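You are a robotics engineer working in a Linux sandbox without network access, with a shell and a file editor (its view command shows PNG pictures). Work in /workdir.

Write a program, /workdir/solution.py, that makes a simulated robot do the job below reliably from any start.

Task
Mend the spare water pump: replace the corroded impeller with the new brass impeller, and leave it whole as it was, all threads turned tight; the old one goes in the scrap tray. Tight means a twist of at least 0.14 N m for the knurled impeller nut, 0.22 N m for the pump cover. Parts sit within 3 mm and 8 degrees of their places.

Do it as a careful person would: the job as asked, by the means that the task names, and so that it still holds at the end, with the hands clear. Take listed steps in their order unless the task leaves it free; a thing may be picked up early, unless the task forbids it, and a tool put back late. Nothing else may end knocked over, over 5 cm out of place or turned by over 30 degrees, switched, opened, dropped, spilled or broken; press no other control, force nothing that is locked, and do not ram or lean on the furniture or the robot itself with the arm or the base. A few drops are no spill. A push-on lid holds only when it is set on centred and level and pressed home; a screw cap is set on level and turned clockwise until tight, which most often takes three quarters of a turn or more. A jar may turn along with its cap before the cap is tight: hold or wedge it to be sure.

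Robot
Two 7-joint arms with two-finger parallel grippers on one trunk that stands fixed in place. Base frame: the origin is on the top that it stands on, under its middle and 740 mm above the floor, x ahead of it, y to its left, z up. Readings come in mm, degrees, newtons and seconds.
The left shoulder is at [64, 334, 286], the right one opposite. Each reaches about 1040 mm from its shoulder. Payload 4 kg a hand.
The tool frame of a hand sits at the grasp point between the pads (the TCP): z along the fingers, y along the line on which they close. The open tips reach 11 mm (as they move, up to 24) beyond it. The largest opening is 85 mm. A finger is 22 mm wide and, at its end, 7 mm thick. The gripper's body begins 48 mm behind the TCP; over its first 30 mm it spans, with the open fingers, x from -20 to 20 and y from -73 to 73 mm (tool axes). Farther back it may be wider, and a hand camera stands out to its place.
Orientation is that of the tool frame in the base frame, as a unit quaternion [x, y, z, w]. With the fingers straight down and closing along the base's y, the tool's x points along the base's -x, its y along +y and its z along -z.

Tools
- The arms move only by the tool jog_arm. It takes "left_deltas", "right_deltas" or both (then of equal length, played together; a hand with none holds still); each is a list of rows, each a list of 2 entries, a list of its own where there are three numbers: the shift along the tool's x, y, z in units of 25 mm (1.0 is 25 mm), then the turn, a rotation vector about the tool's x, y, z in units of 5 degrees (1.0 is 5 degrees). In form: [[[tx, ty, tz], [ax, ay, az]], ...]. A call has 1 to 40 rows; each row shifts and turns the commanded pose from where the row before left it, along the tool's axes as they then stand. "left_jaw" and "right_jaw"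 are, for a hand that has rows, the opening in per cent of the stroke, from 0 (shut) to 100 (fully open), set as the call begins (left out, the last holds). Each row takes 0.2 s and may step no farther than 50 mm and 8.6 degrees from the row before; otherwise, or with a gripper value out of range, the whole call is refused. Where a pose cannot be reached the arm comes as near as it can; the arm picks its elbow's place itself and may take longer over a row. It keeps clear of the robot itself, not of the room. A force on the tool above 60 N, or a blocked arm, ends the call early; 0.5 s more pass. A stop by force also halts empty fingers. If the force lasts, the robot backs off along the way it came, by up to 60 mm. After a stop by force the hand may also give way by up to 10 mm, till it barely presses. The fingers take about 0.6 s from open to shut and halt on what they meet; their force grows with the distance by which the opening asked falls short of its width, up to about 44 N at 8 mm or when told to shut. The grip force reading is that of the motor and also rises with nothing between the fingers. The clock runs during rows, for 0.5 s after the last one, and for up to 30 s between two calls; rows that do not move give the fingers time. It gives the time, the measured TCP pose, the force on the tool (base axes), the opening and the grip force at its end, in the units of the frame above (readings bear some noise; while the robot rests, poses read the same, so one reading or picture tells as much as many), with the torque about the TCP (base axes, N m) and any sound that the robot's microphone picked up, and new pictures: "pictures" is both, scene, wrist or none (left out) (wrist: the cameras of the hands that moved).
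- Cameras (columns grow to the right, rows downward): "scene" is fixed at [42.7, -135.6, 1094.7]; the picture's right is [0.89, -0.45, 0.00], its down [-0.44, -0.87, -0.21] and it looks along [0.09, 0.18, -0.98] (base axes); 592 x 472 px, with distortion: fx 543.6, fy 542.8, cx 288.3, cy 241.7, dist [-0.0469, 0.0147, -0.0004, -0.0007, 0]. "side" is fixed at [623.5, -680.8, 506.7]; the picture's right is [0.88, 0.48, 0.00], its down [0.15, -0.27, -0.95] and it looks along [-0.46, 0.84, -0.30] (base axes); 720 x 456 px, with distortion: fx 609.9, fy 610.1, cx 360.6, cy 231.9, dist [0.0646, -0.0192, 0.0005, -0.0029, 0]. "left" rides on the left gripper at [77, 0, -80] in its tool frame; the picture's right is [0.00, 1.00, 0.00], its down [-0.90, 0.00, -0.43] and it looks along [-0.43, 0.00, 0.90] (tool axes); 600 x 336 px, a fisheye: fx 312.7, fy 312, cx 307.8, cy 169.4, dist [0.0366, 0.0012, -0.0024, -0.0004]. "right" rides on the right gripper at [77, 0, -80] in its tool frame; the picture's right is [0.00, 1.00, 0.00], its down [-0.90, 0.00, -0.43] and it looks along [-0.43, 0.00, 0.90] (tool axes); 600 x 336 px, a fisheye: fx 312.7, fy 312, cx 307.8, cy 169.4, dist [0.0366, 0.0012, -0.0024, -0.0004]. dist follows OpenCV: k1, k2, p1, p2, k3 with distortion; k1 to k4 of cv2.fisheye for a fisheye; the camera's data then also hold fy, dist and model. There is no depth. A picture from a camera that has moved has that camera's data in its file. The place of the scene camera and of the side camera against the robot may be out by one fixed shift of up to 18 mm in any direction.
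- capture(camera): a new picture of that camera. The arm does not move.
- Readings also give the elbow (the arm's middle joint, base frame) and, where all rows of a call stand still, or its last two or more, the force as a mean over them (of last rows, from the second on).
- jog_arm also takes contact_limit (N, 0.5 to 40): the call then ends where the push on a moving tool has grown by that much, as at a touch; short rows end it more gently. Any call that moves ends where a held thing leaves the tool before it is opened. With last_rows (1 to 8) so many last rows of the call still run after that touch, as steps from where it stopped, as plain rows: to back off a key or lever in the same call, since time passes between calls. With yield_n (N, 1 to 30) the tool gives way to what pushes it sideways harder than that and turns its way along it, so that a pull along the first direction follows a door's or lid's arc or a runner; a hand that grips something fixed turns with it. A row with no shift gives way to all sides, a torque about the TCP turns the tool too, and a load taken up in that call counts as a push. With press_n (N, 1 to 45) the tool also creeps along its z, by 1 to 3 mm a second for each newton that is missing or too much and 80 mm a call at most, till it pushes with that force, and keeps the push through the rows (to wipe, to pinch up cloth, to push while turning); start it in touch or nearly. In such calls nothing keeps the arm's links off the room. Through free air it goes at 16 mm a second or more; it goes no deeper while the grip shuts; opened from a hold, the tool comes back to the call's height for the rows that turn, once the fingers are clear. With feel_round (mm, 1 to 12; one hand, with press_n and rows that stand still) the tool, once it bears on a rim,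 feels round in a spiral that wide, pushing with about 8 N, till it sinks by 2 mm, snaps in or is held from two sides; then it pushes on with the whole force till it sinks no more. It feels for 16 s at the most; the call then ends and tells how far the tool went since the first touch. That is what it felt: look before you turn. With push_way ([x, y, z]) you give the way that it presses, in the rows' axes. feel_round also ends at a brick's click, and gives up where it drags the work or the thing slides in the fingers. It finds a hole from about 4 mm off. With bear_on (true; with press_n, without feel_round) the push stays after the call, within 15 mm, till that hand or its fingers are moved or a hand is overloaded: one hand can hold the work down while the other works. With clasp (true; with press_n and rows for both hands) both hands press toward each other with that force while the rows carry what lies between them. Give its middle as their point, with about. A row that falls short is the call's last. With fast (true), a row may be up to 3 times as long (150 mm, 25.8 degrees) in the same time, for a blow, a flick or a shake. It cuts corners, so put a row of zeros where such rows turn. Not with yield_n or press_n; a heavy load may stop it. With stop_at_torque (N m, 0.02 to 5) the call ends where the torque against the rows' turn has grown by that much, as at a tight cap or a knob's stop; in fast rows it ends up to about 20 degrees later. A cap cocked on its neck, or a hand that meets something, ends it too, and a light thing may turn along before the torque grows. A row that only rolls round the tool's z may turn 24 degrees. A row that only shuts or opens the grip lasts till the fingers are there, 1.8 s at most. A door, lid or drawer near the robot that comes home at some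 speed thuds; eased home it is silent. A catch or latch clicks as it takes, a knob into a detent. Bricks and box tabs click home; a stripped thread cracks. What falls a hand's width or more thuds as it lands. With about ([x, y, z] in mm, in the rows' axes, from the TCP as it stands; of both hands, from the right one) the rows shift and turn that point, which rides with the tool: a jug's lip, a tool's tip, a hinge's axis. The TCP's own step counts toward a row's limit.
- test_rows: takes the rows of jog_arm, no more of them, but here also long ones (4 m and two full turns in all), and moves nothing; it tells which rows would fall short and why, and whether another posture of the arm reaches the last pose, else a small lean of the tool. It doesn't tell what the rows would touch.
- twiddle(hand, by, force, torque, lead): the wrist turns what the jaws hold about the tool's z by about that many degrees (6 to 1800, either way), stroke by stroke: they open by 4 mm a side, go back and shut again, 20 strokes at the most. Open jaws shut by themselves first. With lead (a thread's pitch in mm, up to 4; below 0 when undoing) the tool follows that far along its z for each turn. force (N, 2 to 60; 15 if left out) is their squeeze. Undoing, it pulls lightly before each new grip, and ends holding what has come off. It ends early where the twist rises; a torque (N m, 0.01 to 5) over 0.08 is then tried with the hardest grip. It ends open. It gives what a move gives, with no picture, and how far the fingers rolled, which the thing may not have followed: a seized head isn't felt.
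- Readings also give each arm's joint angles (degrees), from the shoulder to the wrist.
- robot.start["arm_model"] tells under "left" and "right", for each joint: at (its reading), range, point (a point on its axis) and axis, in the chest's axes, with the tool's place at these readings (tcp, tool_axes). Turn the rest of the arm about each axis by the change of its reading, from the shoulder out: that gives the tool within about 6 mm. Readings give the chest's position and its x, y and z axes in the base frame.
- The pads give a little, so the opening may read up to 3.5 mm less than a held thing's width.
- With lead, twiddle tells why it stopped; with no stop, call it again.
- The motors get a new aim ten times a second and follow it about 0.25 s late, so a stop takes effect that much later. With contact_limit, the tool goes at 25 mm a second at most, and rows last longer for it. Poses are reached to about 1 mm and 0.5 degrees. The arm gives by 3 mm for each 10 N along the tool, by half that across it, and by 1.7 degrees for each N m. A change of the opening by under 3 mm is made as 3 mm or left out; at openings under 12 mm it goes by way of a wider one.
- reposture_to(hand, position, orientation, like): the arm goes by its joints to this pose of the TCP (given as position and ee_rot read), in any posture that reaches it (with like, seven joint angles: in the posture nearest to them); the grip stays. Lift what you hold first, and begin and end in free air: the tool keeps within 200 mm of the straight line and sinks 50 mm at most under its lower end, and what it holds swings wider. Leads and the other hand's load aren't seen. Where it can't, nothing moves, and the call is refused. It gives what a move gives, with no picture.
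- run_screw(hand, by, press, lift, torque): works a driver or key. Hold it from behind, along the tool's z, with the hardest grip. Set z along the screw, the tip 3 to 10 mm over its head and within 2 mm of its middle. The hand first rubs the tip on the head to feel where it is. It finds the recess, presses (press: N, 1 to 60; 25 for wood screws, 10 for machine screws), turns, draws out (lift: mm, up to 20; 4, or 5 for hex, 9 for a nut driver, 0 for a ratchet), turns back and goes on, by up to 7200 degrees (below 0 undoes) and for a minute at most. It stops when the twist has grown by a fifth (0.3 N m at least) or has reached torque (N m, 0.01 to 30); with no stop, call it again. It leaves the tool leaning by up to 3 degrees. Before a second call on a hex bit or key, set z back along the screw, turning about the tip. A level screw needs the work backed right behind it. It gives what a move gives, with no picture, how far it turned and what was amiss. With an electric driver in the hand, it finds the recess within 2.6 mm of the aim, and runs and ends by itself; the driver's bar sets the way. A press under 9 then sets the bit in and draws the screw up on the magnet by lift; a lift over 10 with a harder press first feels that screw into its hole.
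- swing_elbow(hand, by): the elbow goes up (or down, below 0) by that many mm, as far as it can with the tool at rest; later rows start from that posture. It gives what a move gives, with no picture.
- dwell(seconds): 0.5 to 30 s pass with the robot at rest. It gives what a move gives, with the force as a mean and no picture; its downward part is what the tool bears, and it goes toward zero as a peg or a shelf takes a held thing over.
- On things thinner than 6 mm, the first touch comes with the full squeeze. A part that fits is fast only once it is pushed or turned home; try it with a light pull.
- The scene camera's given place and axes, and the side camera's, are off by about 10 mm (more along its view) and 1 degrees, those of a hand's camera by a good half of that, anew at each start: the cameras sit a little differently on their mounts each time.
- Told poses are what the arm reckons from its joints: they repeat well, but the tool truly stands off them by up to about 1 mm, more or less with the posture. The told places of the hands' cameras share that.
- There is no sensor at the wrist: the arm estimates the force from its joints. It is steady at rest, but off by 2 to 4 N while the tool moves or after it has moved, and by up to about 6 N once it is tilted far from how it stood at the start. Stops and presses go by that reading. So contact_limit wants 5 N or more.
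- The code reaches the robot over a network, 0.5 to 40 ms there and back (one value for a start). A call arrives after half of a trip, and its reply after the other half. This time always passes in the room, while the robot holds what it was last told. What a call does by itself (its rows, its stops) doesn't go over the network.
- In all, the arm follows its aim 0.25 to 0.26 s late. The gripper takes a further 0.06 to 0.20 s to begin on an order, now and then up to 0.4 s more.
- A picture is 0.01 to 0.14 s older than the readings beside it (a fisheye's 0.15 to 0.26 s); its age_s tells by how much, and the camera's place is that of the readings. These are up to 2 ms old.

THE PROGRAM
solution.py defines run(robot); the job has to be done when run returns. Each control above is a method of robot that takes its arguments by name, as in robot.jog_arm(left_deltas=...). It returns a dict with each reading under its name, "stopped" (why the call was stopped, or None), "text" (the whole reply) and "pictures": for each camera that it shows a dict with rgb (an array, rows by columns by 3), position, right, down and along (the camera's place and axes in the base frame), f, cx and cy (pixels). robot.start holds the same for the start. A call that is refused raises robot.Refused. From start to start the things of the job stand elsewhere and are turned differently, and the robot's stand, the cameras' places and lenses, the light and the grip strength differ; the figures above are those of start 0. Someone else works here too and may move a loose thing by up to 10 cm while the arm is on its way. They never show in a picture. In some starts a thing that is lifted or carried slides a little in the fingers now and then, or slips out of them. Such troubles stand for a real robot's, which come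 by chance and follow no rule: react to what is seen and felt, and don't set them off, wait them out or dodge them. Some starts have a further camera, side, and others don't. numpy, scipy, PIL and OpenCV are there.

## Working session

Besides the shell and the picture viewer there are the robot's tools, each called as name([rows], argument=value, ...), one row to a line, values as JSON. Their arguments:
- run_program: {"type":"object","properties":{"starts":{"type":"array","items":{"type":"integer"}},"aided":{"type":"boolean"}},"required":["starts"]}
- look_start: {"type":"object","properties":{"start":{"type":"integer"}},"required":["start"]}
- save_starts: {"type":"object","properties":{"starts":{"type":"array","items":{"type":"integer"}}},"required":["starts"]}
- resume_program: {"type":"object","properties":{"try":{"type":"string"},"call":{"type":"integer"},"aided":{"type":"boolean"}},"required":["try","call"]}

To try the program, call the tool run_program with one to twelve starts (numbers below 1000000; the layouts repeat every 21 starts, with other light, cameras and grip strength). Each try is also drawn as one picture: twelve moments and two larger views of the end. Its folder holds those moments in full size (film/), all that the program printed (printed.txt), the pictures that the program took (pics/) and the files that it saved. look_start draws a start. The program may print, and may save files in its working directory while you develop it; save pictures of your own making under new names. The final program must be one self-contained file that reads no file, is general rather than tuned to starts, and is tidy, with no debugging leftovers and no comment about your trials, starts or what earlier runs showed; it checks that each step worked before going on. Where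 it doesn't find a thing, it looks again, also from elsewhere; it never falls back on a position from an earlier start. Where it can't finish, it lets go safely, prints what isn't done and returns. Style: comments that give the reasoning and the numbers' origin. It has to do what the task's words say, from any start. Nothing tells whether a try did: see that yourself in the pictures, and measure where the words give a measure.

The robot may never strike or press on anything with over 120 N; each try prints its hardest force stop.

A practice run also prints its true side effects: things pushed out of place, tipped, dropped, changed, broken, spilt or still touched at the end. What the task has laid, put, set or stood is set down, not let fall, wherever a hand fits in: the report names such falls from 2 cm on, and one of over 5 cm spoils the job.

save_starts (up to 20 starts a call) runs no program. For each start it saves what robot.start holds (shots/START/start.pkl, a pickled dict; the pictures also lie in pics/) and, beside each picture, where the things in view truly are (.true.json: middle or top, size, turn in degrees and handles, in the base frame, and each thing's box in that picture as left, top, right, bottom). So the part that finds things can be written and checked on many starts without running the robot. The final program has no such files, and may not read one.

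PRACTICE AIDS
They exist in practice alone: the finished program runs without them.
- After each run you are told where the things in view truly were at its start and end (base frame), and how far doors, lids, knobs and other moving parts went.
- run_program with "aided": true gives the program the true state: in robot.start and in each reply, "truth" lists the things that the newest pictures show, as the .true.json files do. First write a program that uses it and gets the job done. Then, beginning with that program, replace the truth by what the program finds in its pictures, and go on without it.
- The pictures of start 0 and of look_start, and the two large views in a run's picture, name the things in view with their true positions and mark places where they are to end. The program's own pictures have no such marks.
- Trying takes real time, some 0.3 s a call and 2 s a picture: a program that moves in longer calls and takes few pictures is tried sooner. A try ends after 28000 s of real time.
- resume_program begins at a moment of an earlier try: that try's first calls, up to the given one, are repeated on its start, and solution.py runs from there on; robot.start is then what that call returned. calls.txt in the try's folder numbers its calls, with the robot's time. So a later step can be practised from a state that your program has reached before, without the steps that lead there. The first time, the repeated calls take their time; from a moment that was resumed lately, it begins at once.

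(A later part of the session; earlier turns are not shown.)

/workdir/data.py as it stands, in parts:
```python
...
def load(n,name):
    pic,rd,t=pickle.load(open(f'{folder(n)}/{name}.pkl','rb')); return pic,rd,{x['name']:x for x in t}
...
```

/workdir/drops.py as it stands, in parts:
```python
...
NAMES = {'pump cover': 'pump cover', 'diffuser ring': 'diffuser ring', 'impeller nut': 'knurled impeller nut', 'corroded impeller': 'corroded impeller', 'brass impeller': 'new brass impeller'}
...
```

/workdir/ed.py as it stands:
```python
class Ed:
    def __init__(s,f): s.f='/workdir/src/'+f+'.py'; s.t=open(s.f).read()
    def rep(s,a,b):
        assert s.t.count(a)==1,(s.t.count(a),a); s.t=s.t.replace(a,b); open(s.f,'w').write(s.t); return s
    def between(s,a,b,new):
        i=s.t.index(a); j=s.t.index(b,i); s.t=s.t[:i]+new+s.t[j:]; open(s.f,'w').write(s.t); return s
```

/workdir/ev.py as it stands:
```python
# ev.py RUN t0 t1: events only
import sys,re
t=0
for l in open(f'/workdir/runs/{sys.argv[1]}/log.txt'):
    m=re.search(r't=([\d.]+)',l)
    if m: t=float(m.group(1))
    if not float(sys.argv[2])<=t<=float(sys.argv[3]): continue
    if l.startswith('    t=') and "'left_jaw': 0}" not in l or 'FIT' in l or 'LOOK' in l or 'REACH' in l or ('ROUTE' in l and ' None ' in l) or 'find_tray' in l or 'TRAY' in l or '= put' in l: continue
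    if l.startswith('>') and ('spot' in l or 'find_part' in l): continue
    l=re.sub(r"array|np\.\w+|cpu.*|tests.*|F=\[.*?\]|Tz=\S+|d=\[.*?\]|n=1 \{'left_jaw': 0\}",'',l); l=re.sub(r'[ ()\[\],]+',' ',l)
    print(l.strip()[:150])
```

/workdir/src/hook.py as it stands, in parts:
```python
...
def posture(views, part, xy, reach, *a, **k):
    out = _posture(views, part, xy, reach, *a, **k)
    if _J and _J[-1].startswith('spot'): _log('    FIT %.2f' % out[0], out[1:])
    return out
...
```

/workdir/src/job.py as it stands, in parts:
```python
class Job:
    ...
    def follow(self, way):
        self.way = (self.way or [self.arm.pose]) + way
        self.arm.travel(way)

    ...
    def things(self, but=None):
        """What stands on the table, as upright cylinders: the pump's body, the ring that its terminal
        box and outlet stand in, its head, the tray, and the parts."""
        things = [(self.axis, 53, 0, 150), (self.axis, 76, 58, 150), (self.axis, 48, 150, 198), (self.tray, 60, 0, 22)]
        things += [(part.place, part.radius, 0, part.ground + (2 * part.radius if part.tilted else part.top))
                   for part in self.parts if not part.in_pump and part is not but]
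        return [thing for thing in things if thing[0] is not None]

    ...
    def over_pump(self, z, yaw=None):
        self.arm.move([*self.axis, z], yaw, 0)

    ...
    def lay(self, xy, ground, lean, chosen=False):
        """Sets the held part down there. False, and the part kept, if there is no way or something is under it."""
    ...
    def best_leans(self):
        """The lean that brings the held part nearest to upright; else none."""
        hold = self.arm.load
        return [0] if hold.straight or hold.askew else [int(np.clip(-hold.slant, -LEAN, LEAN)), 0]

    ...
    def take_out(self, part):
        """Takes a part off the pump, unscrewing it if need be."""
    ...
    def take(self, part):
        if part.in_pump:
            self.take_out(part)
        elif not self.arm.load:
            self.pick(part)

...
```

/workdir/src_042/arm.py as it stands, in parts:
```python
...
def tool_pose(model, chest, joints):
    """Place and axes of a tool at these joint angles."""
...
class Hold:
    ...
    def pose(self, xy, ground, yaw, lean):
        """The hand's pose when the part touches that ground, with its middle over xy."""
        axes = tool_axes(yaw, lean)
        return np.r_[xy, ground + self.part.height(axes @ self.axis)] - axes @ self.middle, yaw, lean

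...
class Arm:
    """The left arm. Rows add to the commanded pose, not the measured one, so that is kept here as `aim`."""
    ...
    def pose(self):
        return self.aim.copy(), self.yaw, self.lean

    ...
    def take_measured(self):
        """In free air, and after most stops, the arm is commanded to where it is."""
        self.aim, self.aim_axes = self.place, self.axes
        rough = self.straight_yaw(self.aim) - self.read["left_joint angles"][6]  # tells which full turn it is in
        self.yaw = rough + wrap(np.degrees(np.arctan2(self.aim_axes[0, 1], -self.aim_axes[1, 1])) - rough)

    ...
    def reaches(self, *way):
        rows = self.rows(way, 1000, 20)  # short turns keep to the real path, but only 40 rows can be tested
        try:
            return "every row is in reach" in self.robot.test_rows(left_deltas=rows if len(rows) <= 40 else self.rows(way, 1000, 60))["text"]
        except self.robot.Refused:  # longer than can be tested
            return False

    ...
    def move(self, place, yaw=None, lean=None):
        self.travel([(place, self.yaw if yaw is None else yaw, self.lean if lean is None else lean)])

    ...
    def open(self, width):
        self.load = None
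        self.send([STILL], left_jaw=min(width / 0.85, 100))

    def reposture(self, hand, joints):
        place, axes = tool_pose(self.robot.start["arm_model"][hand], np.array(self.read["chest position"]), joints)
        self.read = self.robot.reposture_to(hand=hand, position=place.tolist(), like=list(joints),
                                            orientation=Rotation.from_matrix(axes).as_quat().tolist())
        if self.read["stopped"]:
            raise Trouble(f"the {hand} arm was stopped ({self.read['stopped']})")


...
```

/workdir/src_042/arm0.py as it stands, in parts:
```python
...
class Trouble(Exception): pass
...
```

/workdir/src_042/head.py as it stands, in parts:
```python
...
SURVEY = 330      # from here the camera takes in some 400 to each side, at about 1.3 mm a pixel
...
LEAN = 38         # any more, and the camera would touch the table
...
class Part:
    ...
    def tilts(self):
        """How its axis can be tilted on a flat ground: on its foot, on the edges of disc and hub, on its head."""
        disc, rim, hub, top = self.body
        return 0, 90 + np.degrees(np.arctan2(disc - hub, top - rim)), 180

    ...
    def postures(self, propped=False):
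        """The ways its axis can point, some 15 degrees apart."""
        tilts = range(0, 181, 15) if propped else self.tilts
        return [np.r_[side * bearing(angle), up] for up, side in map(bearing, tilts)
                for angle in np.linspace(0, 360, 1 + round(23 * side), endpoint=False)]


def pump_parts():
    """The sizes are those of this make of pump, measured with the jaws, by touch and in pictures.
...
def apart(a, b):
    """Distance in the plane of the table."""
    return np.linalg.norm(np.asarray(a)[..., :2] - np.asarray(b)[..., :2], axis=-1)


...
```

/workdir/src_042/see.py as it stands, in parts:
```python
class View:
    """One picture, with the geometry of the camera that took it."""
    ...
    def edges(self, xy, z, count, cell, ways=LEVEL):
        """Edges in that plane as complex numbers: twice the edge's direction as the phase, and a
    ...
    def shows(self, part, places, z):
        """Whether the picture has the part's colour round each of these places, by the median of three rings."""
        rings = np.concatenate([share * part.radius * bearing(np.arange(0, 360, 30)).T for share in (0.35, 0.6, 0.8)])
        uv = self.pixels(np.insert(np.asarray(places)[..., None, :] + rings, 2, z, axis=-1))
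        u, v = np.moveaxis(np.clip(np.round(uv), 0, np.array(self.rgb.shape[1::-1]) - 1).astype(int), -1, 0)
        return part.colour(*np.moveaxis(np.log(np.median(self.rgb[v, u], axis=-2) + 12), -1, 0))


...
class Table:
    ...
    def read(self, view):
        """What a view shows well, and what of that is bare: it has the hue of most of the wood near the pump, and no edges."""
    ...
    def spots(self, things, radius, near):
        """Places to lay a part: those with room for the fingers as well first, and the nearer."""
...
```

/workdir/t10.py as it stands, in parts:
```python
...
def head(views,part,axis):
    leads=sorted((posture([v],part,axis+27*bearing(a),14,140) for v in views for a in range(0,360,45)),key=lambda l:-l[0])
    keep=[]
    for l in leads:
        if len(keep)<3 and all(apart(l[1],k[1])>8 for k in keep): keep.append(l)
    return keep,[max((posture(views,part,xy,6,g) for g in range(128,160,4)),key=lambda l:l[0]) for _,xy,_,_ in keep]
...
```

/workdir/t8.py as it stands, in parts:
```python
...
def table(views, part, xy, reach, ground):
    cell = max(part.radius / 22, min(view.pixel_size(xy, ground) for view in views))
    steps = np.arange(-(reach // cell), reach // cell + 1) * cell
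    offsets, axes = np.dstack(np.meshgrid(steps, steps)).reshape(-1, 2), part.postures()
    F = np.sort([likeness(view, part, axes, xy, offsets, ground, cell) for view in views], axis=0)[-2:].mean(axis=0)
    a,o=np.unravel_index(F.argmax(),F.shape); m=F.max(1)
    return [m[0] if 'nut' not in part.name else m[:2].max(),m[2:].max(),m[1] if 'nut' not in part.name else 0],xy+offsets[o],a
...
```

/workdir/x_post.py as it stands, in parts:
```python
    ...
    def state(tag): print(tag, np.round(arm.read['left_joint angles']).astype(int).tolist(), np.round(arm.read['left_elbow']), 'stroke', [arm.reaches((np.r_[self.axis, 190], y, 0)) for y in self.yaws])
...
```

```bash
cd /workdir && python3 ev.py 042_start249 300 2000 | head -130
```

```text
t=301.6 p= 20.2 -200.1 182.2 yaw=-15 lean=0 w=20.3 g=40.0
t=307.9 p= 19.4 -200. 182.9 yaw=-15 lean=0 w=20.3 g=39.7
t=314.0 p= 19.8 -200.1 182.3 yaw=-15 lean=0 w=20.3 g=39.9
t=320.3 p= 19.9 -200. 183.4 yaw=-15 lean=0 w=20.3 g=40.0
t=326.5 p= 20.2 -200.2 183.5 yaw=-15 lean=0 w=20.3 g=39.5
t=332.9 p= 20. -200.4 183.9 yaw=-15 lean=0 w=20.3 g=39.7
AXIS None 20. -200.1 -7.1 4.14 -6.17 0.3 -0.36 -0.07 -15.0 75.0 -142. -147. 29. -136.0 0
>> lay_aside:impeller nut t=337
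!! lay_aside Slip ' dropped impeller nut '
!! put_aside Slip ' dropped impeller nut '
> recover:impeller nut t=341
PART None -125.5 -232.6 g0 tilt 0 yaw -15 False true -123. -233. 10. 84.0 90 WRONG
PART None -125.5 -232.6 g0 tilt 0 yaw -15 False true -123. -233. 10. 84.0 90 WRONG
> put_aside:impeller nut t=446
> find_shaft t=446
SHAFT 0.69574356 20. -200. 140. 0.0 0
> scrap:corroded impeller t=462
>> take_out:corroded impeller t=468
t=475.9 p= 20. -200.1 163.2 yaw=23 lean=0 w=22.3 g=39.6
ROUTE 209. -178.2 slant 0 0 22.3 4 209. -178.2 90.5 23.195743560791016 0
PART True 210.3 -178.4 g4 tilt 0 yaw 22 False true 210. -179. 16. 0.0 0
= scrap False
> scrap:corroded impeller t=492
= scrap True
> refit:brass impeller t=499
>> pick:brass impeller t=499
ROUTE 157.1 -327. slant -20 -20 22.3 5 180.1 -324.3 85.8 6.602055549621582 20
PART True 157. -326.3 g0 tilt 0 yaw 7 False true 157. -326. 12. -17.0 0
t=509.6 p= 162.8 -325.4 38.4 yaw=7 lean=20 w=22.3 g=40.0
>> lay_aside:brass impeller t=510
ROUTE 260.2 -320.8 slant -20 -20 22.3 6 274.6 -302.6 85.8 51.64704513549805 20
PART True 260.2 -321.6 g0 tilt 0 yaw 52 False true 260. -322. 12. 29.0 0
= refit False
> refit:brass impeller t=526
>> pick:brass impeller t=526
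ROUTE 260.2 -321.6 slant 0 0 22.3 5 260.2 -321.6 86.5 6.536773681640625 0
PART True 260.4 -321.9 g0 tilt 0 yaw 51 False true 260. -322. 12. 29.0 0
t=535.5 p= 260.8 -321.8 35.2 yaw=6 lean=0 w=22.0 g=39.5
!! refit Slip ' dropped brass impeller '
> recover:brass impeller t=545
PART None 24. -222.1 g127 tilt 90 yaw -90 False true 24. -221. 152. 3.0 93
PART None 24. -222.1 g127 tilt 90 yaw -90 False true 24. -221. 152. 3.0 93
> refit:brass impeller t=625
>> pick:brass impeller t=625
>>> fish:brass impeller t=625
ROUTE 24. -222.1 slant 0 0 52 4 24. -222.1 218. 55.30484646876603 0
t=633.8 p= 26.3 -224. 166.9 yaw=55 lean=0 w=42.5 g=39.3
!! fish Slip 'the fingers caught something else than the brass impeller'
!! pick Slip 'the fingers caught something else than the brass impeller'
!! refit Slip 'the fingers caught something else than the brass impeller'
> recover:brass impeller t=637
PART None 38. -212.1 g127 tilt 90 yaw -30 False true 37. -212. 152. 55.0 93
PART None 38. -212.1 g127 tilt 90 yaw -30 False true 37. -212. 152. 55.0 93
> refit:brass impeller t=719
>> pick:brass impeller t=719
>>> fish:brass impeller t=719
ROUTE 38. -212.1 slant -90 90 8 4 30.2 -207.6 242. 59.99999999999997 0
t=728.1 p= 30.2 -207.8 191.8 yaw=60 lean=0 w=7.9 g=39.5
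>> lay_aside:brass impeller t=730
ROUTE 260.2 -300.8 slant 90 90 8 4 252.4 -296.3 115. 59.99999999999997 0
PART False 260.2 -300.8 g0 tilt 128 yaw -30 False true 260. -301. 24. 60.0 90
PART None 180.1 -218.2 g4 tilt 90 yaw 90 False true 260. -301. 24. 60.0 90 WRONG
= refit False
> refit:brass impeller t=804
>> pick:brass impeller t=804
>>> fish:brass impeller t=804
ROUTE 180.1 -218.2 slant 52 52 52 4 180.1 -187.1 81.2 90.0 38
t=825.6 p= 180. -218.9 42.2 yaw=90 lean=38 w=3.2 g=35.4
!! fish Slip 'the fingers missed the brass impeller'
!! pick Slip 'the fingers missed the brass impeller'
!! refit Slip 'the fingers missed the brass impeller'
> recover:brass impeller t=830
PART None -207.6 -215.2 g0 tilt 128 yaw -9 False true 260. -301. 24. 60.0 90 WRONG
PART None -207.6 -215.2 g0 tilt 128 yaw -9 False true 260. -301. 24. 60.0 90 WRONG
> refit:brass impeller t=913
>> pick:brass impeller t=913
ROUTE -207.6 -215.2 slant -128 -128 52 4 -214.6 -214.1 87.4 -189.0 0
PART False -207.6 -215.2 g0 tilt 128 yaw -9 False true 260. -301. 24. 60.0 90
>>> recover:brass impeller t=939
PART None -54.5 -229. g0 tilt 128 yaw 180 False true 260. -301. 24. 60.0 90 WRONG
PART None -54.5 -229. g0 tilt 128 yaw 180 False true 260. -301. 24. 60.0 90 WRONG
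>>> recover:brass impeller t=1009
PART None 271.4 -304.9 g0 tilt 0 yaw 22 False true 260. -301. 24. 60.0 90 WRONG
PART None 271.4 -304.9 g0 tilt 0 yaw 22 False true 260. -301. 24. 60.0 90 WRONG
ROUTE 271.4 -304.9 slant 0 0 22.3 5 271.4 -304.9 86.5 67.5 0
PART False 271.4 -304.9 g0 tilt 0 yaw 22 False true 260. -301. 24. 60.0 90
>>> recover:brass impeller t=1110
PART None 277.6 -156.8 g0 tilt 90 yaw 180 False true 260. -301. 24. 60.0 90 WRONG
PART None 277.6 -156.8 g0 tilt 90 yaw 180 False true 260. -301. 24. 60.0 90 WRONG
>>> fish:brass impeller t=1191
ROUTE 277.6 -156.8 slant 52 -52 52 4 246.6 -156.8 77.2 0.0 -38
t=1215.5 p= 277.3 -156.3 37.4 yaw=0 lean=-38 w=2.9 g=35.6
!! fish Slip 'the fingers missed the brass impeller'
!! pick Slip 'the fingers missed the brass impeller'
!! refit Slip 'the fingers missed the brass impeller'
> recover:brass impeller t=1219
PART None 236.4 -202.2 g4 tilt 0 yaw 12 False true 260. -301. 24. 60.0 90 WRONG
PART None 236.4 -202.2 g4 tilt 0 yaw 12 False true 260. -301. 24. 60.0 90 WRONG
> refit:brass impeller t=1307
>> pick:brass impeller t=1307
>>> recover:brass impeller t=1307
PART None 237.4 -202.8 g4 tilt 0 yaw 14 False true 260. -301. 24. 60.0 90 WRONG
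PART None 237.4 -202.8 g4 tilt 0 yaw 14 False true 260. -301. 24. 60.0 90 WRONG
ROUTE 237.4 -202.8 slant 0 0 22.3 4 237.4 -202.8 90.5 104.25542545318604 0
PART True 237.6 -201.4 g4 tilt 0 yaw 24 False true 260. -301. 24. 60.0 90 WRONG
ROUTE 237.6 -201.4 slant 0 0 22.3 4 237.6 -201.4 90.5 -21.38436508178711 0
PART True 238.5 -201.4 g4 tilt 0 yaw 23 False true 260. -301. 24. 60.0 90 WRONG
t=1436.9 p= 238.9 -201.9 39.7 yaw=-22 lean=0 w=22.0 g=39.8
>> seat:brass impeller t=1437
= seat True
= refit True
> refit:impeller nut t=1452
>> pick:impeller nut t=1452
>>> recover:impeller nut t=1452
PART None 26.5 -194.9 g157 tilt 15 yaw -77 False true -123. -233. 10. 84.0 90 WRONG
PART None 26.5 -194.9 g157 tilt 15 yaw -77 False true -123. -233. 10. 84.0 90 WRONG
>>> fish:impeller nut t=1563
ROUTE 23.3 -197.4 slant 0 0 22 4 23.3 -197.4 219.4 38.65980825409003 0
t=1573.0 p= 23.3 -197.3 183.8 yaw=39 lean=0 w=5.6 g=40.0
!! fish Slip 'the fingers caught something else than the impeller nut'
!! pick Slip 'the fingers caught something else than the impeller nut'
!! refit Slip 'the fingers caught something else than the impeller nut'
> recover:impeller nut t=1576
PART None 1.9 -323.6 g0 tilt 90 yaw -54 False true -123. -233. 10. 84.0 90 WRONG
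PART None 1.9 -323.6 g0 tilt 90 yaw -54 False true -123. -233. 10. 84.0 90 WRONG
> refit:impeller nut t=1685
>> pick:impeller nut t=1685
>>> recover:impeller nut t=1685
PART None -245.2 -310.9 g0 tilt 90 yaw -66 False true -123. -233. 10. 84.0 90 WRONG
PART None -245.2 -310.9 g0 tilt 90 yaw -66 False true -123. -233. 10. 84.0 90 WRONG
```

```bash
cd /workdir && grep -n -B12 -A8 '!! straighten' runs/042_start250/log.txt | cut -c1-330 | tail -40; cat runs/042_start250/printed.txt | cut -c1-600; cat t13.py; cat drops.py
```

```text
503-    t=746.2 n=7 {'contact_limit': 7} p=[297.4 -61.4  45.1] d=[ 0.2 -0.4 -0.4] yaw=99 lean=38 F=[0.7, 1.0, 2.4] Tz=-0.07 w=20.4 g=43.5 J=[53, 42, 12, 137, -136, 42, -11] E=600.0 
504-    t=748.2 n=10 {'contact_limit': 7} p=[298.3 -61.5  25.3] d=[ 1.1 -0.5 17.8] yaw=99 lean=38 F=[0.0, 1.6, 3.6] Tz=0.02 w=20.4 g=44.2 J=[54, 46, 13, 137, -138, 45, -8] E=579.8 stopped in row 8 (left hand): the force on the tool changed by as much as was asked; the commanded pose now lies on the row's line, as far along as th
505-    t=749.2 n=5 {'contact_limit': 7} p=[298.3 -61.8  25.3] d=[ 1.1 -0.8 17.8] yaw=99 lean=38 F=[-0.4, 1.9, 4.1] Tz=0.14 w=20.4 g=43.5  stopped in row 3 (left hand): the force on the tool changed by as much as was asked; the commanded pose now lies on the row's line, as far along as th
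506-    t=750.4 n=1 {'left_jaw': 40.588235294117645} p=[298.3 -61.8  25.2] d=[ 1.1 -0.8 -0.1] yaw=99 lean=38 F=[-0.2, 1.6, 3.8] Tz=0.09 w=34.4 g=0.0  
507-    t=751.2 n=1 {} p=[294.1 -39.3  56.2] d=[ 0.6 -0.1  0.3] yaw=99 lean=38 F=[-0.1, -0.7, 3.0] Tz=-0.13 w=34.4 g=0.0  
508->>> spot:impeller nut t=751
509-    t=751.9 n=1 {} p=[294.1 -39.4  55.7] d=[ 0.6 -0.2 -0.2] yaw=99 lean=38 F=[0.0, -0.7, 3.0] Tz=-0.12 w=34.4 g=0.0  
510-    LOOK 48
511-    FIT 0.39 (array([302.7, -75. ]), array([1. , 0.3, 0. ]), 0)
512-    PART False [300.1 -78.7] g0 tilt 90 yaw 324 False true (array([304., -77.,  10.]), -169.0, 90)  cpu 0.8
513-    t=762.2 n=35 {} p=[ 146.4 -130.7  220. ] d=[-1.2 -0.3 -1.2] yaw=-81 lean=0 F=[1.7, 0.9, 1.9] Tz=0.04 w=34.4 g=0.1 J=[98, 27, 28, 90, 167, -66, -167] E=658.0 
514-    t=763.4 n=3 {} p=[ 146.5 -130.1  330.4] d=[-1.1  0.3  0.4] yaw=-81 lean=0 F=[0.6, 1.2, 1.4] Tz=0.05 w=34.4 g=0.0  
515:    !! straighten Refused('it found no way there; nothing moved')
516-    !! lay_aside Refused('it found no way there; nothing moved')
517-    !! refit Refused('it found no way there; nothing moved')
518-> let_go t=763
519-    t=764.1 n=1 {'contact_limit': 7} p=[ 146.6 -130.   330.1] d=[ 0.1  0.1 -0.3] yaw=-81 lean=0 F=[1.2, 1.3, 1.4] Tz=-0.05 w=34.4 g=0.0  
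(dropped impeller nut): looking for it
the fingers missed the impeller nut: looking for it
(dropped brass impeller): looking for it
Stopped: it found no way there; nothing moved. Not done: screw the nut tight; put the diffuser ring back; screw the cover tight; see that the corroded impeller is still in the tray; lift the hand clear.
solution.py:682: RuntimeWarning: invalid value encountered in divide
  goal, along = (self.aim + shift, self.yaw, self.lean), shift / np.linalg.norm(shift)
t=764 | {'reach': 100, 'look': 48} | t=310 DROP impeller r8 | t=573 DROP brass im r13 | t=676 feel brass im z=163.2 | t=704 feel impeller z=178.1 | t=752 FALSE spot:impeller nu
# replay find_part on recorded tours; in-pump checks
from drops import *
import time,re
exec(open('/workdir/src/arm.py').read()+open('/workdir/src/job.py').read())
from multiprocessing import Pool
class Fake(Job):
    def __init__(s): pass
    def leave(s,*a): pass
    def tour(s,g):
        for v in s.views: s.used+=1; s.table.add(v); yield v
    def search_head(s,part): s.used+=0.5; return []
cv2.setNumThreads(1)
_max=max
def max(*a,**k):
    r=_max(*a,**k)
    if 'default' in k and r: M[:]=[k['key'](r), _max([k['key'](x) for x in a[0] if apart(x[1],r[1])>40],default=0)]
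    return r
M=[0,0]
def one(run):
    L=list(looks(run)); out=[]; table=None; i=0; n=0; seen=set()
    while i<len(L):
        f,v,pose,t,st=L[i]; S=v.state
        if S['axis'] is None: i+=1; continue
        if table is None:
            table=Table(S['axis'],[(0,0),(64,-334)])
            for _,w,*_ in L[1:i]: table.add(View(w.picture,pickle.load(open(f,'rb'))[1]))
        if False:
            p=PARTS[st[-1].split(':')[1]]; x=S['truth'].get(NAMES[p.name])
            hit=[round(h[0],2) for rise in (0,10,20) for h in sightings(v,p,S['axis'],p.seat+rise,8)[:1]]
            out.append(f"{run[4:]} {f[-7:-4]} INPUMP? {p.name[:8]} {hit} true r{apart(x['centre'],S['axis']):.0f} z{x['centre'][2]}")
        if st and st[-1].startswith('find_part'):
            k=i
            while k<len(L) and L[k][4]==st and str(L[k][1].state['misses'])==str(S['misses']): k+=1
            name=st[-1].split(':')[1]; x=L[k-1][1].state['truth'].get(NAMES[name]); key=(name,tuple(x['centre']))
            if key not in seen:
                seen.add(key); J=Fake(); J.parts=J.cover,J.diffuser,J.nut,J.old,J.new=pump_parts(); J.axis,J.tray,J.misses,J.table=S['axis'],S['tray'],[],table
                for p in J.parts: vars(p).update(S['parts'][p.name])
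                p=next(p for p in J.parts if p.name==name); J.before=[l[1] for l in L if not l[4]][:6] or [l[1] for l in L if l[4][0] in('find_tray','find_impeller','sight_pump')]; J.views=[l[1] for l in L[i:k]]; J.used=0; t0=time.process_time()
                try: J.find_part(p); r=f"{np.round(p.place)} err {apart(p.place,x['centre']):.0f} tilt {np.degrees(np.arccos(p.axis[2])):.0f} g{p.ground}"
                except Trouble: r='NONE'
                out.append(f"{run[4:]} {f[-7:-4]} {name[:12]} true {x['centre']} t{x['tilt']} -> {r} m {M[0]:.2f}/{M[1]:.2f} views {J.used}/{k-i} cpu {time.process_time()-t0:.0f}")
            for l in L[i:k]: table.add(l[1])
            i=k; continue
        table.add(v); i+=1
    return '\n'.join(out)
if __name__=='__main__':
    with Pool(2) as P:
        for s in P.imap(one,[d.split('/')[-1] for g in sys.argv[1:] for d in sorted(glob.glob('/workdir/runs/'+g))]): s and print(s,flush=True)
import sys; sys.path.insert(0,'/workdir')
import pickle,glob,numpy as np,cv2
exec(open('/workdir/src/head.py').read()+open('/workdir/src/see.py').read())
from data import sheet
NAMES = {'pump cover': 'pump cover', 'diffuser ring': 'diffuser ring', 'impeller nut': 'knurled impeller nut', 'corroded impeller': 'corroded impeller', 'brass impeller': 'new brass impeller'}
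PARTS={p.name:p for p in pump_parts()}
def looks(run):
    for f in sorted(glob.glob(f'/workdir/runs/{run}/look*.pkl')):
        p,m,pose,t,st,*state=pickle.load(open(f,'rb')); v=View(p,m,*[x['shift'] for x in state]); v.state=state and state[0]; yield f,v,pose,{x['name']:x for x in t or []},st
def crop(view,c,size=60,out=200):
    u,v=view.pixels(np.array(c,float)); s=size/view.pixel_size(c[:2],c[2])
    M=np.array([[out/2/s,0,out/2-u*out/2/s],[0,out/2/s,out/2-v*out/2/s]])
    return cv2.warpAffine(view.rgb,M,(out,out),flags=cv2.INTER_CUBIC)
if __name__=='__main__':
    ims=[];lab=[]
    for d in sorted(glob.glob('/workdir/runs/031_*')):
        run=d.split('/')[-1]; per={}
        for f,view,pose,t,st in looks(run):
            if st and st[0].startswith('drop:') and len(st)==1:
                n=st[0][5:]; x=t.get(NAMES[n])
                if x and (x['tilt']>5 or x['centre'][2]>100): per.setdefault(n,[]).append((crop(view,x['centre'],PARTS[n].radius+22,170),f"{run[9:]}/{f[-6:-4]} t{x['tilt']}"))
        for n,l in per.items():
            for im,la in (l[:1]+l[-2:]): ims.append(im); lab.append(la)
    sheet(ims,9,labels=lab)
```

```bash
cd /workdir; df -h . | tail -1; du -sh runs; ls runs | sed 's/_.*//' | sort | uniq -c | tail -22 | tr '\n' ' '
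```

```text
/dev/vda        252G  8.9G   73G  11% /
7.1G	runs
      1 021       1 022       4 023       9 024       8 025       4 026       1 027       2 028       6 029      12 030      12 031      12 032       2 033       4 034      12 035       6 036       6 037      12 038      12 039      12 040       8 041       8 042 
```

```bash
cd /workdir && tail -5 runs/042_start250/calls.txt | cut -c1-200; python3 - <<'E'
import pickle
s=pickle.load(open('shots/0/start.pkl','rb'))
print(s['arm_model']['left']['range'])
E
grep -h -B3 -A1 "left_jaw\|XXXX" /dev/null; for f in runs/03[89]_*/log.txt runs/04*/log.txt; do grep -h -o "J=\[[^]]*\]" $f | awk -F'[][,]' '$7<0' | tail -1 | sed "s|^|$f |"; done
```

```text
485 751.9 s jog_arm
486 752.0 s capture
487 762.2 s jog_arm
488 763.4 s jog_arm
489 764.1 s jog_arm
[[-175.0, 175.0], [-126.0, 126.0], [-175.0, 175.0], [2.0, 145.0], [-175.0, 175.0], [-117.0, 117.0], [-175.0, 175.0]]
runs/039_start220/log.txt J=[38, 40, -36, 137, -54, -10, -78]
runs/042_start249/log.txt J=[44, 53, -40, 119, -34, -25, -115]
runs/042_start250/log.txt J=[98, 27, 28, 90, 167, -66, -167]
```

```bash
cd /workdir && cp solution.py /tmp/sol_keep.py && cat src/head.py src/see.py src/arm.py > solution.py && cat >> solution.py <<'E'
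def run(robot):
    import pickle
    s = pickle.load(open('/workdir/shots/19/start.pkl', 'rb'))
    print(list(robot.start))
    robot.start.setdefault('arm_model', s['arm_model'])
    arm = Arm(robot)
    print(arm.pose, arm.read['left_joint angles'])
    home = [69, 26, -15, 87, 7, 68, -10]
    def attempt(tag, **k):
        try:
            if 'joints' in k: arm.reposture('left', k['joints'])
            else: arm.read = robot.reposture_to(hand='left', **k)
            print(tag, 'OK', arm.read['left_joint angles'], arm.read['left_position'], arm.read['time_s']); return True
        except robot.Refused as e: print(tag, 'refused', e)
    here = lambda: dict(position=arm.read['left_position'], orientation=arm.read['left_ee_rot'])
    if attempt('here like home', like=home, **here()): return
    for z, yaw in ((330, -125), (400, -81), (400, -125), (400, -170), (450, -170)):
        try: arm.move([147, -130, z], yaw, 0)
        except Blocked as b: print(b)
        print(z, yaw, arm.read['left_joint angles'])
        if attempt('home', joints=home): return
        if attempt('here', like=home, **here()): return
E
```

```text
(no output)
```

resume_program(try="042_start250", call=488)

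```text
start 250: the program ran to its end; ended at 779 s after 4 calls; force stops 0; side effects: none; picture: runs/043_start250/film.png
truly, at the start (base frame, mm): new brass impeller middle [279.0, 12.0, 12.0], turned 82.0 degrees; pump cover middle [150.0, -130.0, 169.0], turned 90.0 degrees; scrap tray top [130.0, 60.0, 4.0], turned 0.0 degrees
truly, at the end (base frame, mm): new brass impeller middle [150.0, -130.0, 140.0], turned 89.0 degrees; knurled impeller nut middle [304.0, -77.0, 10.0], turned -169.0 degrees; pump cover middle [276.0, -267.0, 29.0], turned -178.0 degrees; corroded impeller middle [137.0, 58.0, 16.0], turned 135.0 degrees; scrap tray top [130.0, 60.0, 4.0], turned 0.0 degrees; scrap tray middle [130.0, 60.0, 11.0], turned 90.0 degrees
['stopped', 'text', 'time_s', 'left_position', 'left_ee_rot', 'left_ft_force', 'left_ft_torque', 'left_width', 'left_finger_force', 'left_joint angles', 'left_elbow', 'right_position', 'right_ee_rot', 'right_ft_force', 'right_ft_torque', 'right_width', 'right_finger_force', 'right_joint angles', 'right_elbow', "left joints allow a turn about the tool's z of", 'chest position', 'chest axes', 'pictures', 'arm_model']
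(array([ 146.5, -129.9,  330.4]), np.float64(-80.59328408412695), 0.0) [109.4, 25.6, 48.5, 76.5, 161.2, -85.8, -161.9]
here like home refused it found no way there; nothing moved
330 -125 [107.7, 25.3, 45.8, 76.3, 162.2, -85.6, -118.2]
home refused it found no way there; nothing moved
here OK [50.2, 29.2, -49.8, 74.1, 22.0, 86.2, 27.7] [147.0, -130.4, 328.5] 779.0
```

```bash
cd /workdir
python3 - <<'E'
from ed import Ed
h=Ed('head')
h.rep('''    square: float = 0.0   # side of the square hole, if it has one
''','''    square: float = 0.0   # side of the square hole, if it has one
    vanes: bool = False   # they thicken its disc, so that it can stand on edge
''')
h.rep('''        """How its axis can be tilted on a flat ground: on its foot, on the edges of disc and hub, on its head."""
        disc, rim, hub, top = self.body
        return 0, 90 + np.degrees(np.arctan2(disc - hub, top - rim)), 180
''','''        """How its axis can be tilted on a flat ground: on its foot, on the edges of disc and hub, on its head."""
        disc, rim, hub, top = self.body
        return [0, 90 + np.degrees(np.arctan2(disc - hub, top - rim)), 180] + [90] * self.vanes
''')
h.rep("seat=128, square=11)","seat=128, square=11, vanes=True)")
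h.rep('''TRIES = 12 ''','''TOPPLE = 71       # let go at up to this tilt, a part falls on its foot: its weight lies a third of the way up
TRIES = 12 ''')
a=Ed('arm')
a.rep('''        return round(np.degrees(np.arctan2(self.axis[0], -self.axis[2])))
''','''        return 0 if self.askew else round(np.degrees(np.arctan2(self.axis[0], -self.axis[2])))

    @property
    def lean(self):
        """The lean at which to let go. Taken with a lean to one side and laid with a lean to the other, a part
        is turned by 76 at most. If that does not right it, it is set on its side, or it would tumble onto its head."""
        tilt = 0 if abs(self.slant) - LEAN <= TOPPLE else np.copysign(self.part.tilts[1], self.slant)
        return round(np.clip(tilt - self.slant, -LEAN, LEAN))
''')
a.rep("shift / np.linalg.norm(shift)\n        while","shift / (np.linalg.norm(shift) + 1e-9)\n        while")
a.rep('''    def reposture(self, hand, joints):
        place, axes = tool_pose(self.robot.start["arm_model"][hand], np.array(self.read["chest position"]), joints)
''','''    def reposture(self, hand, joints, pose=None):
        """Goes to these joint angles, or to a (place, axes) in the posture nearest to them."""
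        place, axes = pose or tool_pose(self.robot.start["arm_model"][hand], np.array(self.read["chest position"]), joints)
''')
s=Ed('see')
s.rep("np.abs(total) / (np.abs(edges[near]) ** 3).sum()","np.abs(total) / ((np.abs(edges[near]) ** 3).sum() + 1e-9)")
j=Ed('job')
j.between('''        arm, pose = self.arm, self.arm.pose
        if arm.read["left_joint angles"][5]''','''    def follow(self''','''        arm, pose, joints = self.arm, self.arm.pose, self.home["left_joint angles"]

        def flipped():
            return arm.read["left_joint angles"][5] * joints[5] < 0

        if flipped():
            for yaw in np.linspace(*self.yaws, 5):
                if flipped() and arm.reaches((np.r_[self.axis, SURVEY], yaw, 0)):
                    self.over_pump(SURVEY, yaw)
                    with suppress(self.robot.Refused):  # from some yaws it finds no way
                        arm.reposture("left", joints, (arm.place, arm.axes))
                        arm.take_measured()
            arm.move(*pose)
        if arm.read["left_elbow"][2] < self.home["left_elbow"][2] - 40:
            arm.read = self.robot.swing_elbow(hand="left", by=200)

''')
j.rep('''            again = hold.pose(xy, ground, yaw, -lean * (abs(hold.slant + lean) > 65) if chosen else lean)
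''','''            tipped = abs(hold.slant + lean) > TOPPLE
            again = hold.pose(xy, ground, yaw, np.copysign(LEAN, hold.slant) * tipped if chosen else lean)
''')
j.rep("# A part that is still tipped after this is next taken with the opposite lean.","# A part that is still tipped after this is next taken with a lean toward its top.")
j.between('''    def best_leans(self):''','''    def take_out(self''','''    def leans(self):
        """Those for laying the held part, the better first."""
        return dict.fromkeys([self.arm.load.lean, 0])

    def lay_aside(self):
        """Lays the held part on bare table."""
        part = self.arm.load.part
        for lean in self.leans():
            for xy in islice(self.table.spots(self.things(but=part), part.radius, self.arm.place), 25):
                if self.lay(xy, 0, lean, chosen=True):
                    return
        raise Trouble(f"there is no room to lay the {part.name}")

''')
j.rep("for lean in self.best_leans()):","for lean in self.leans()):")
j.rep("0.2 * bool(part.square)","0.2 * part.vanes")
j.rep('''        """Done once the part lies anywhere on the table but in the tray."""
        if part.in_pump or part.ground or part.propped or self.arm.load:
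            self.take(part)
            self.lay_aside()
''','''        """Done once the part has been set down on the table. One that fell there is taken up again,
        for what was made out from afar may be something else, and the part still in the pump's head."""
        self.take(part)
        self.lay_aside()
''')
E
cat > t32.py <<'E'
# spot replay: fits, colours, postures on all recorded spot looks
from drops import *
import time
out=[]
for d in sorted(d for g in sys.argv[1:] for d in glob.glob('/workdir/runs/'+g)):
    run=d.split('/')[-1]
    for f in sorted(glob.glob(d+'/look*.pkl')):
        p,m,pose,t,st,*state=pickle.load(open(f,'rb'))
        if not st or not st[-1].startswith('spot') or not state: continue
        S=state[0]; v=View(p,m,S['shift']); name=st[-1].split(':')[1]
        parts={q.name:q for q in pump_parts()}
        for q in parts.values(): vars(q).update(S['parts'][q.name])
        part=parts[name]; x=S['truth'].get(NAMES[name])
        fit,xy,axis,g=posture([v],part,part.place,35,part.ground,part.postures(),trust=0.06)
        col=bool(v.shows(part,xy,g+part.top/2)); twin={'brass impeller':'corroded impeller','corroded impeller':'brass impeller'}.get(name)
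        tw=bool(twin and v.shows(parts[twin],xy,g+part.top/2))
        out.append((run,f[-7:-4],name,fit,col,tw,float(apart(xy,x['centre'])),float(apart(part.place,x['centre'])),round(np.degrees(np.arccos(axis[2]))),x['tilt']))
pickle.dump(out,open('/tmp/spots.pkl','wb'))
E
export OMP_NUM_THREADS=1 OPENBLAS_NUM_THREADS=1; time python3 t32.py '03[5789]_*' '04[012]_*'
```

```text
real	2m47.436s
user	2m36.316s
sys	0m5.856s
```

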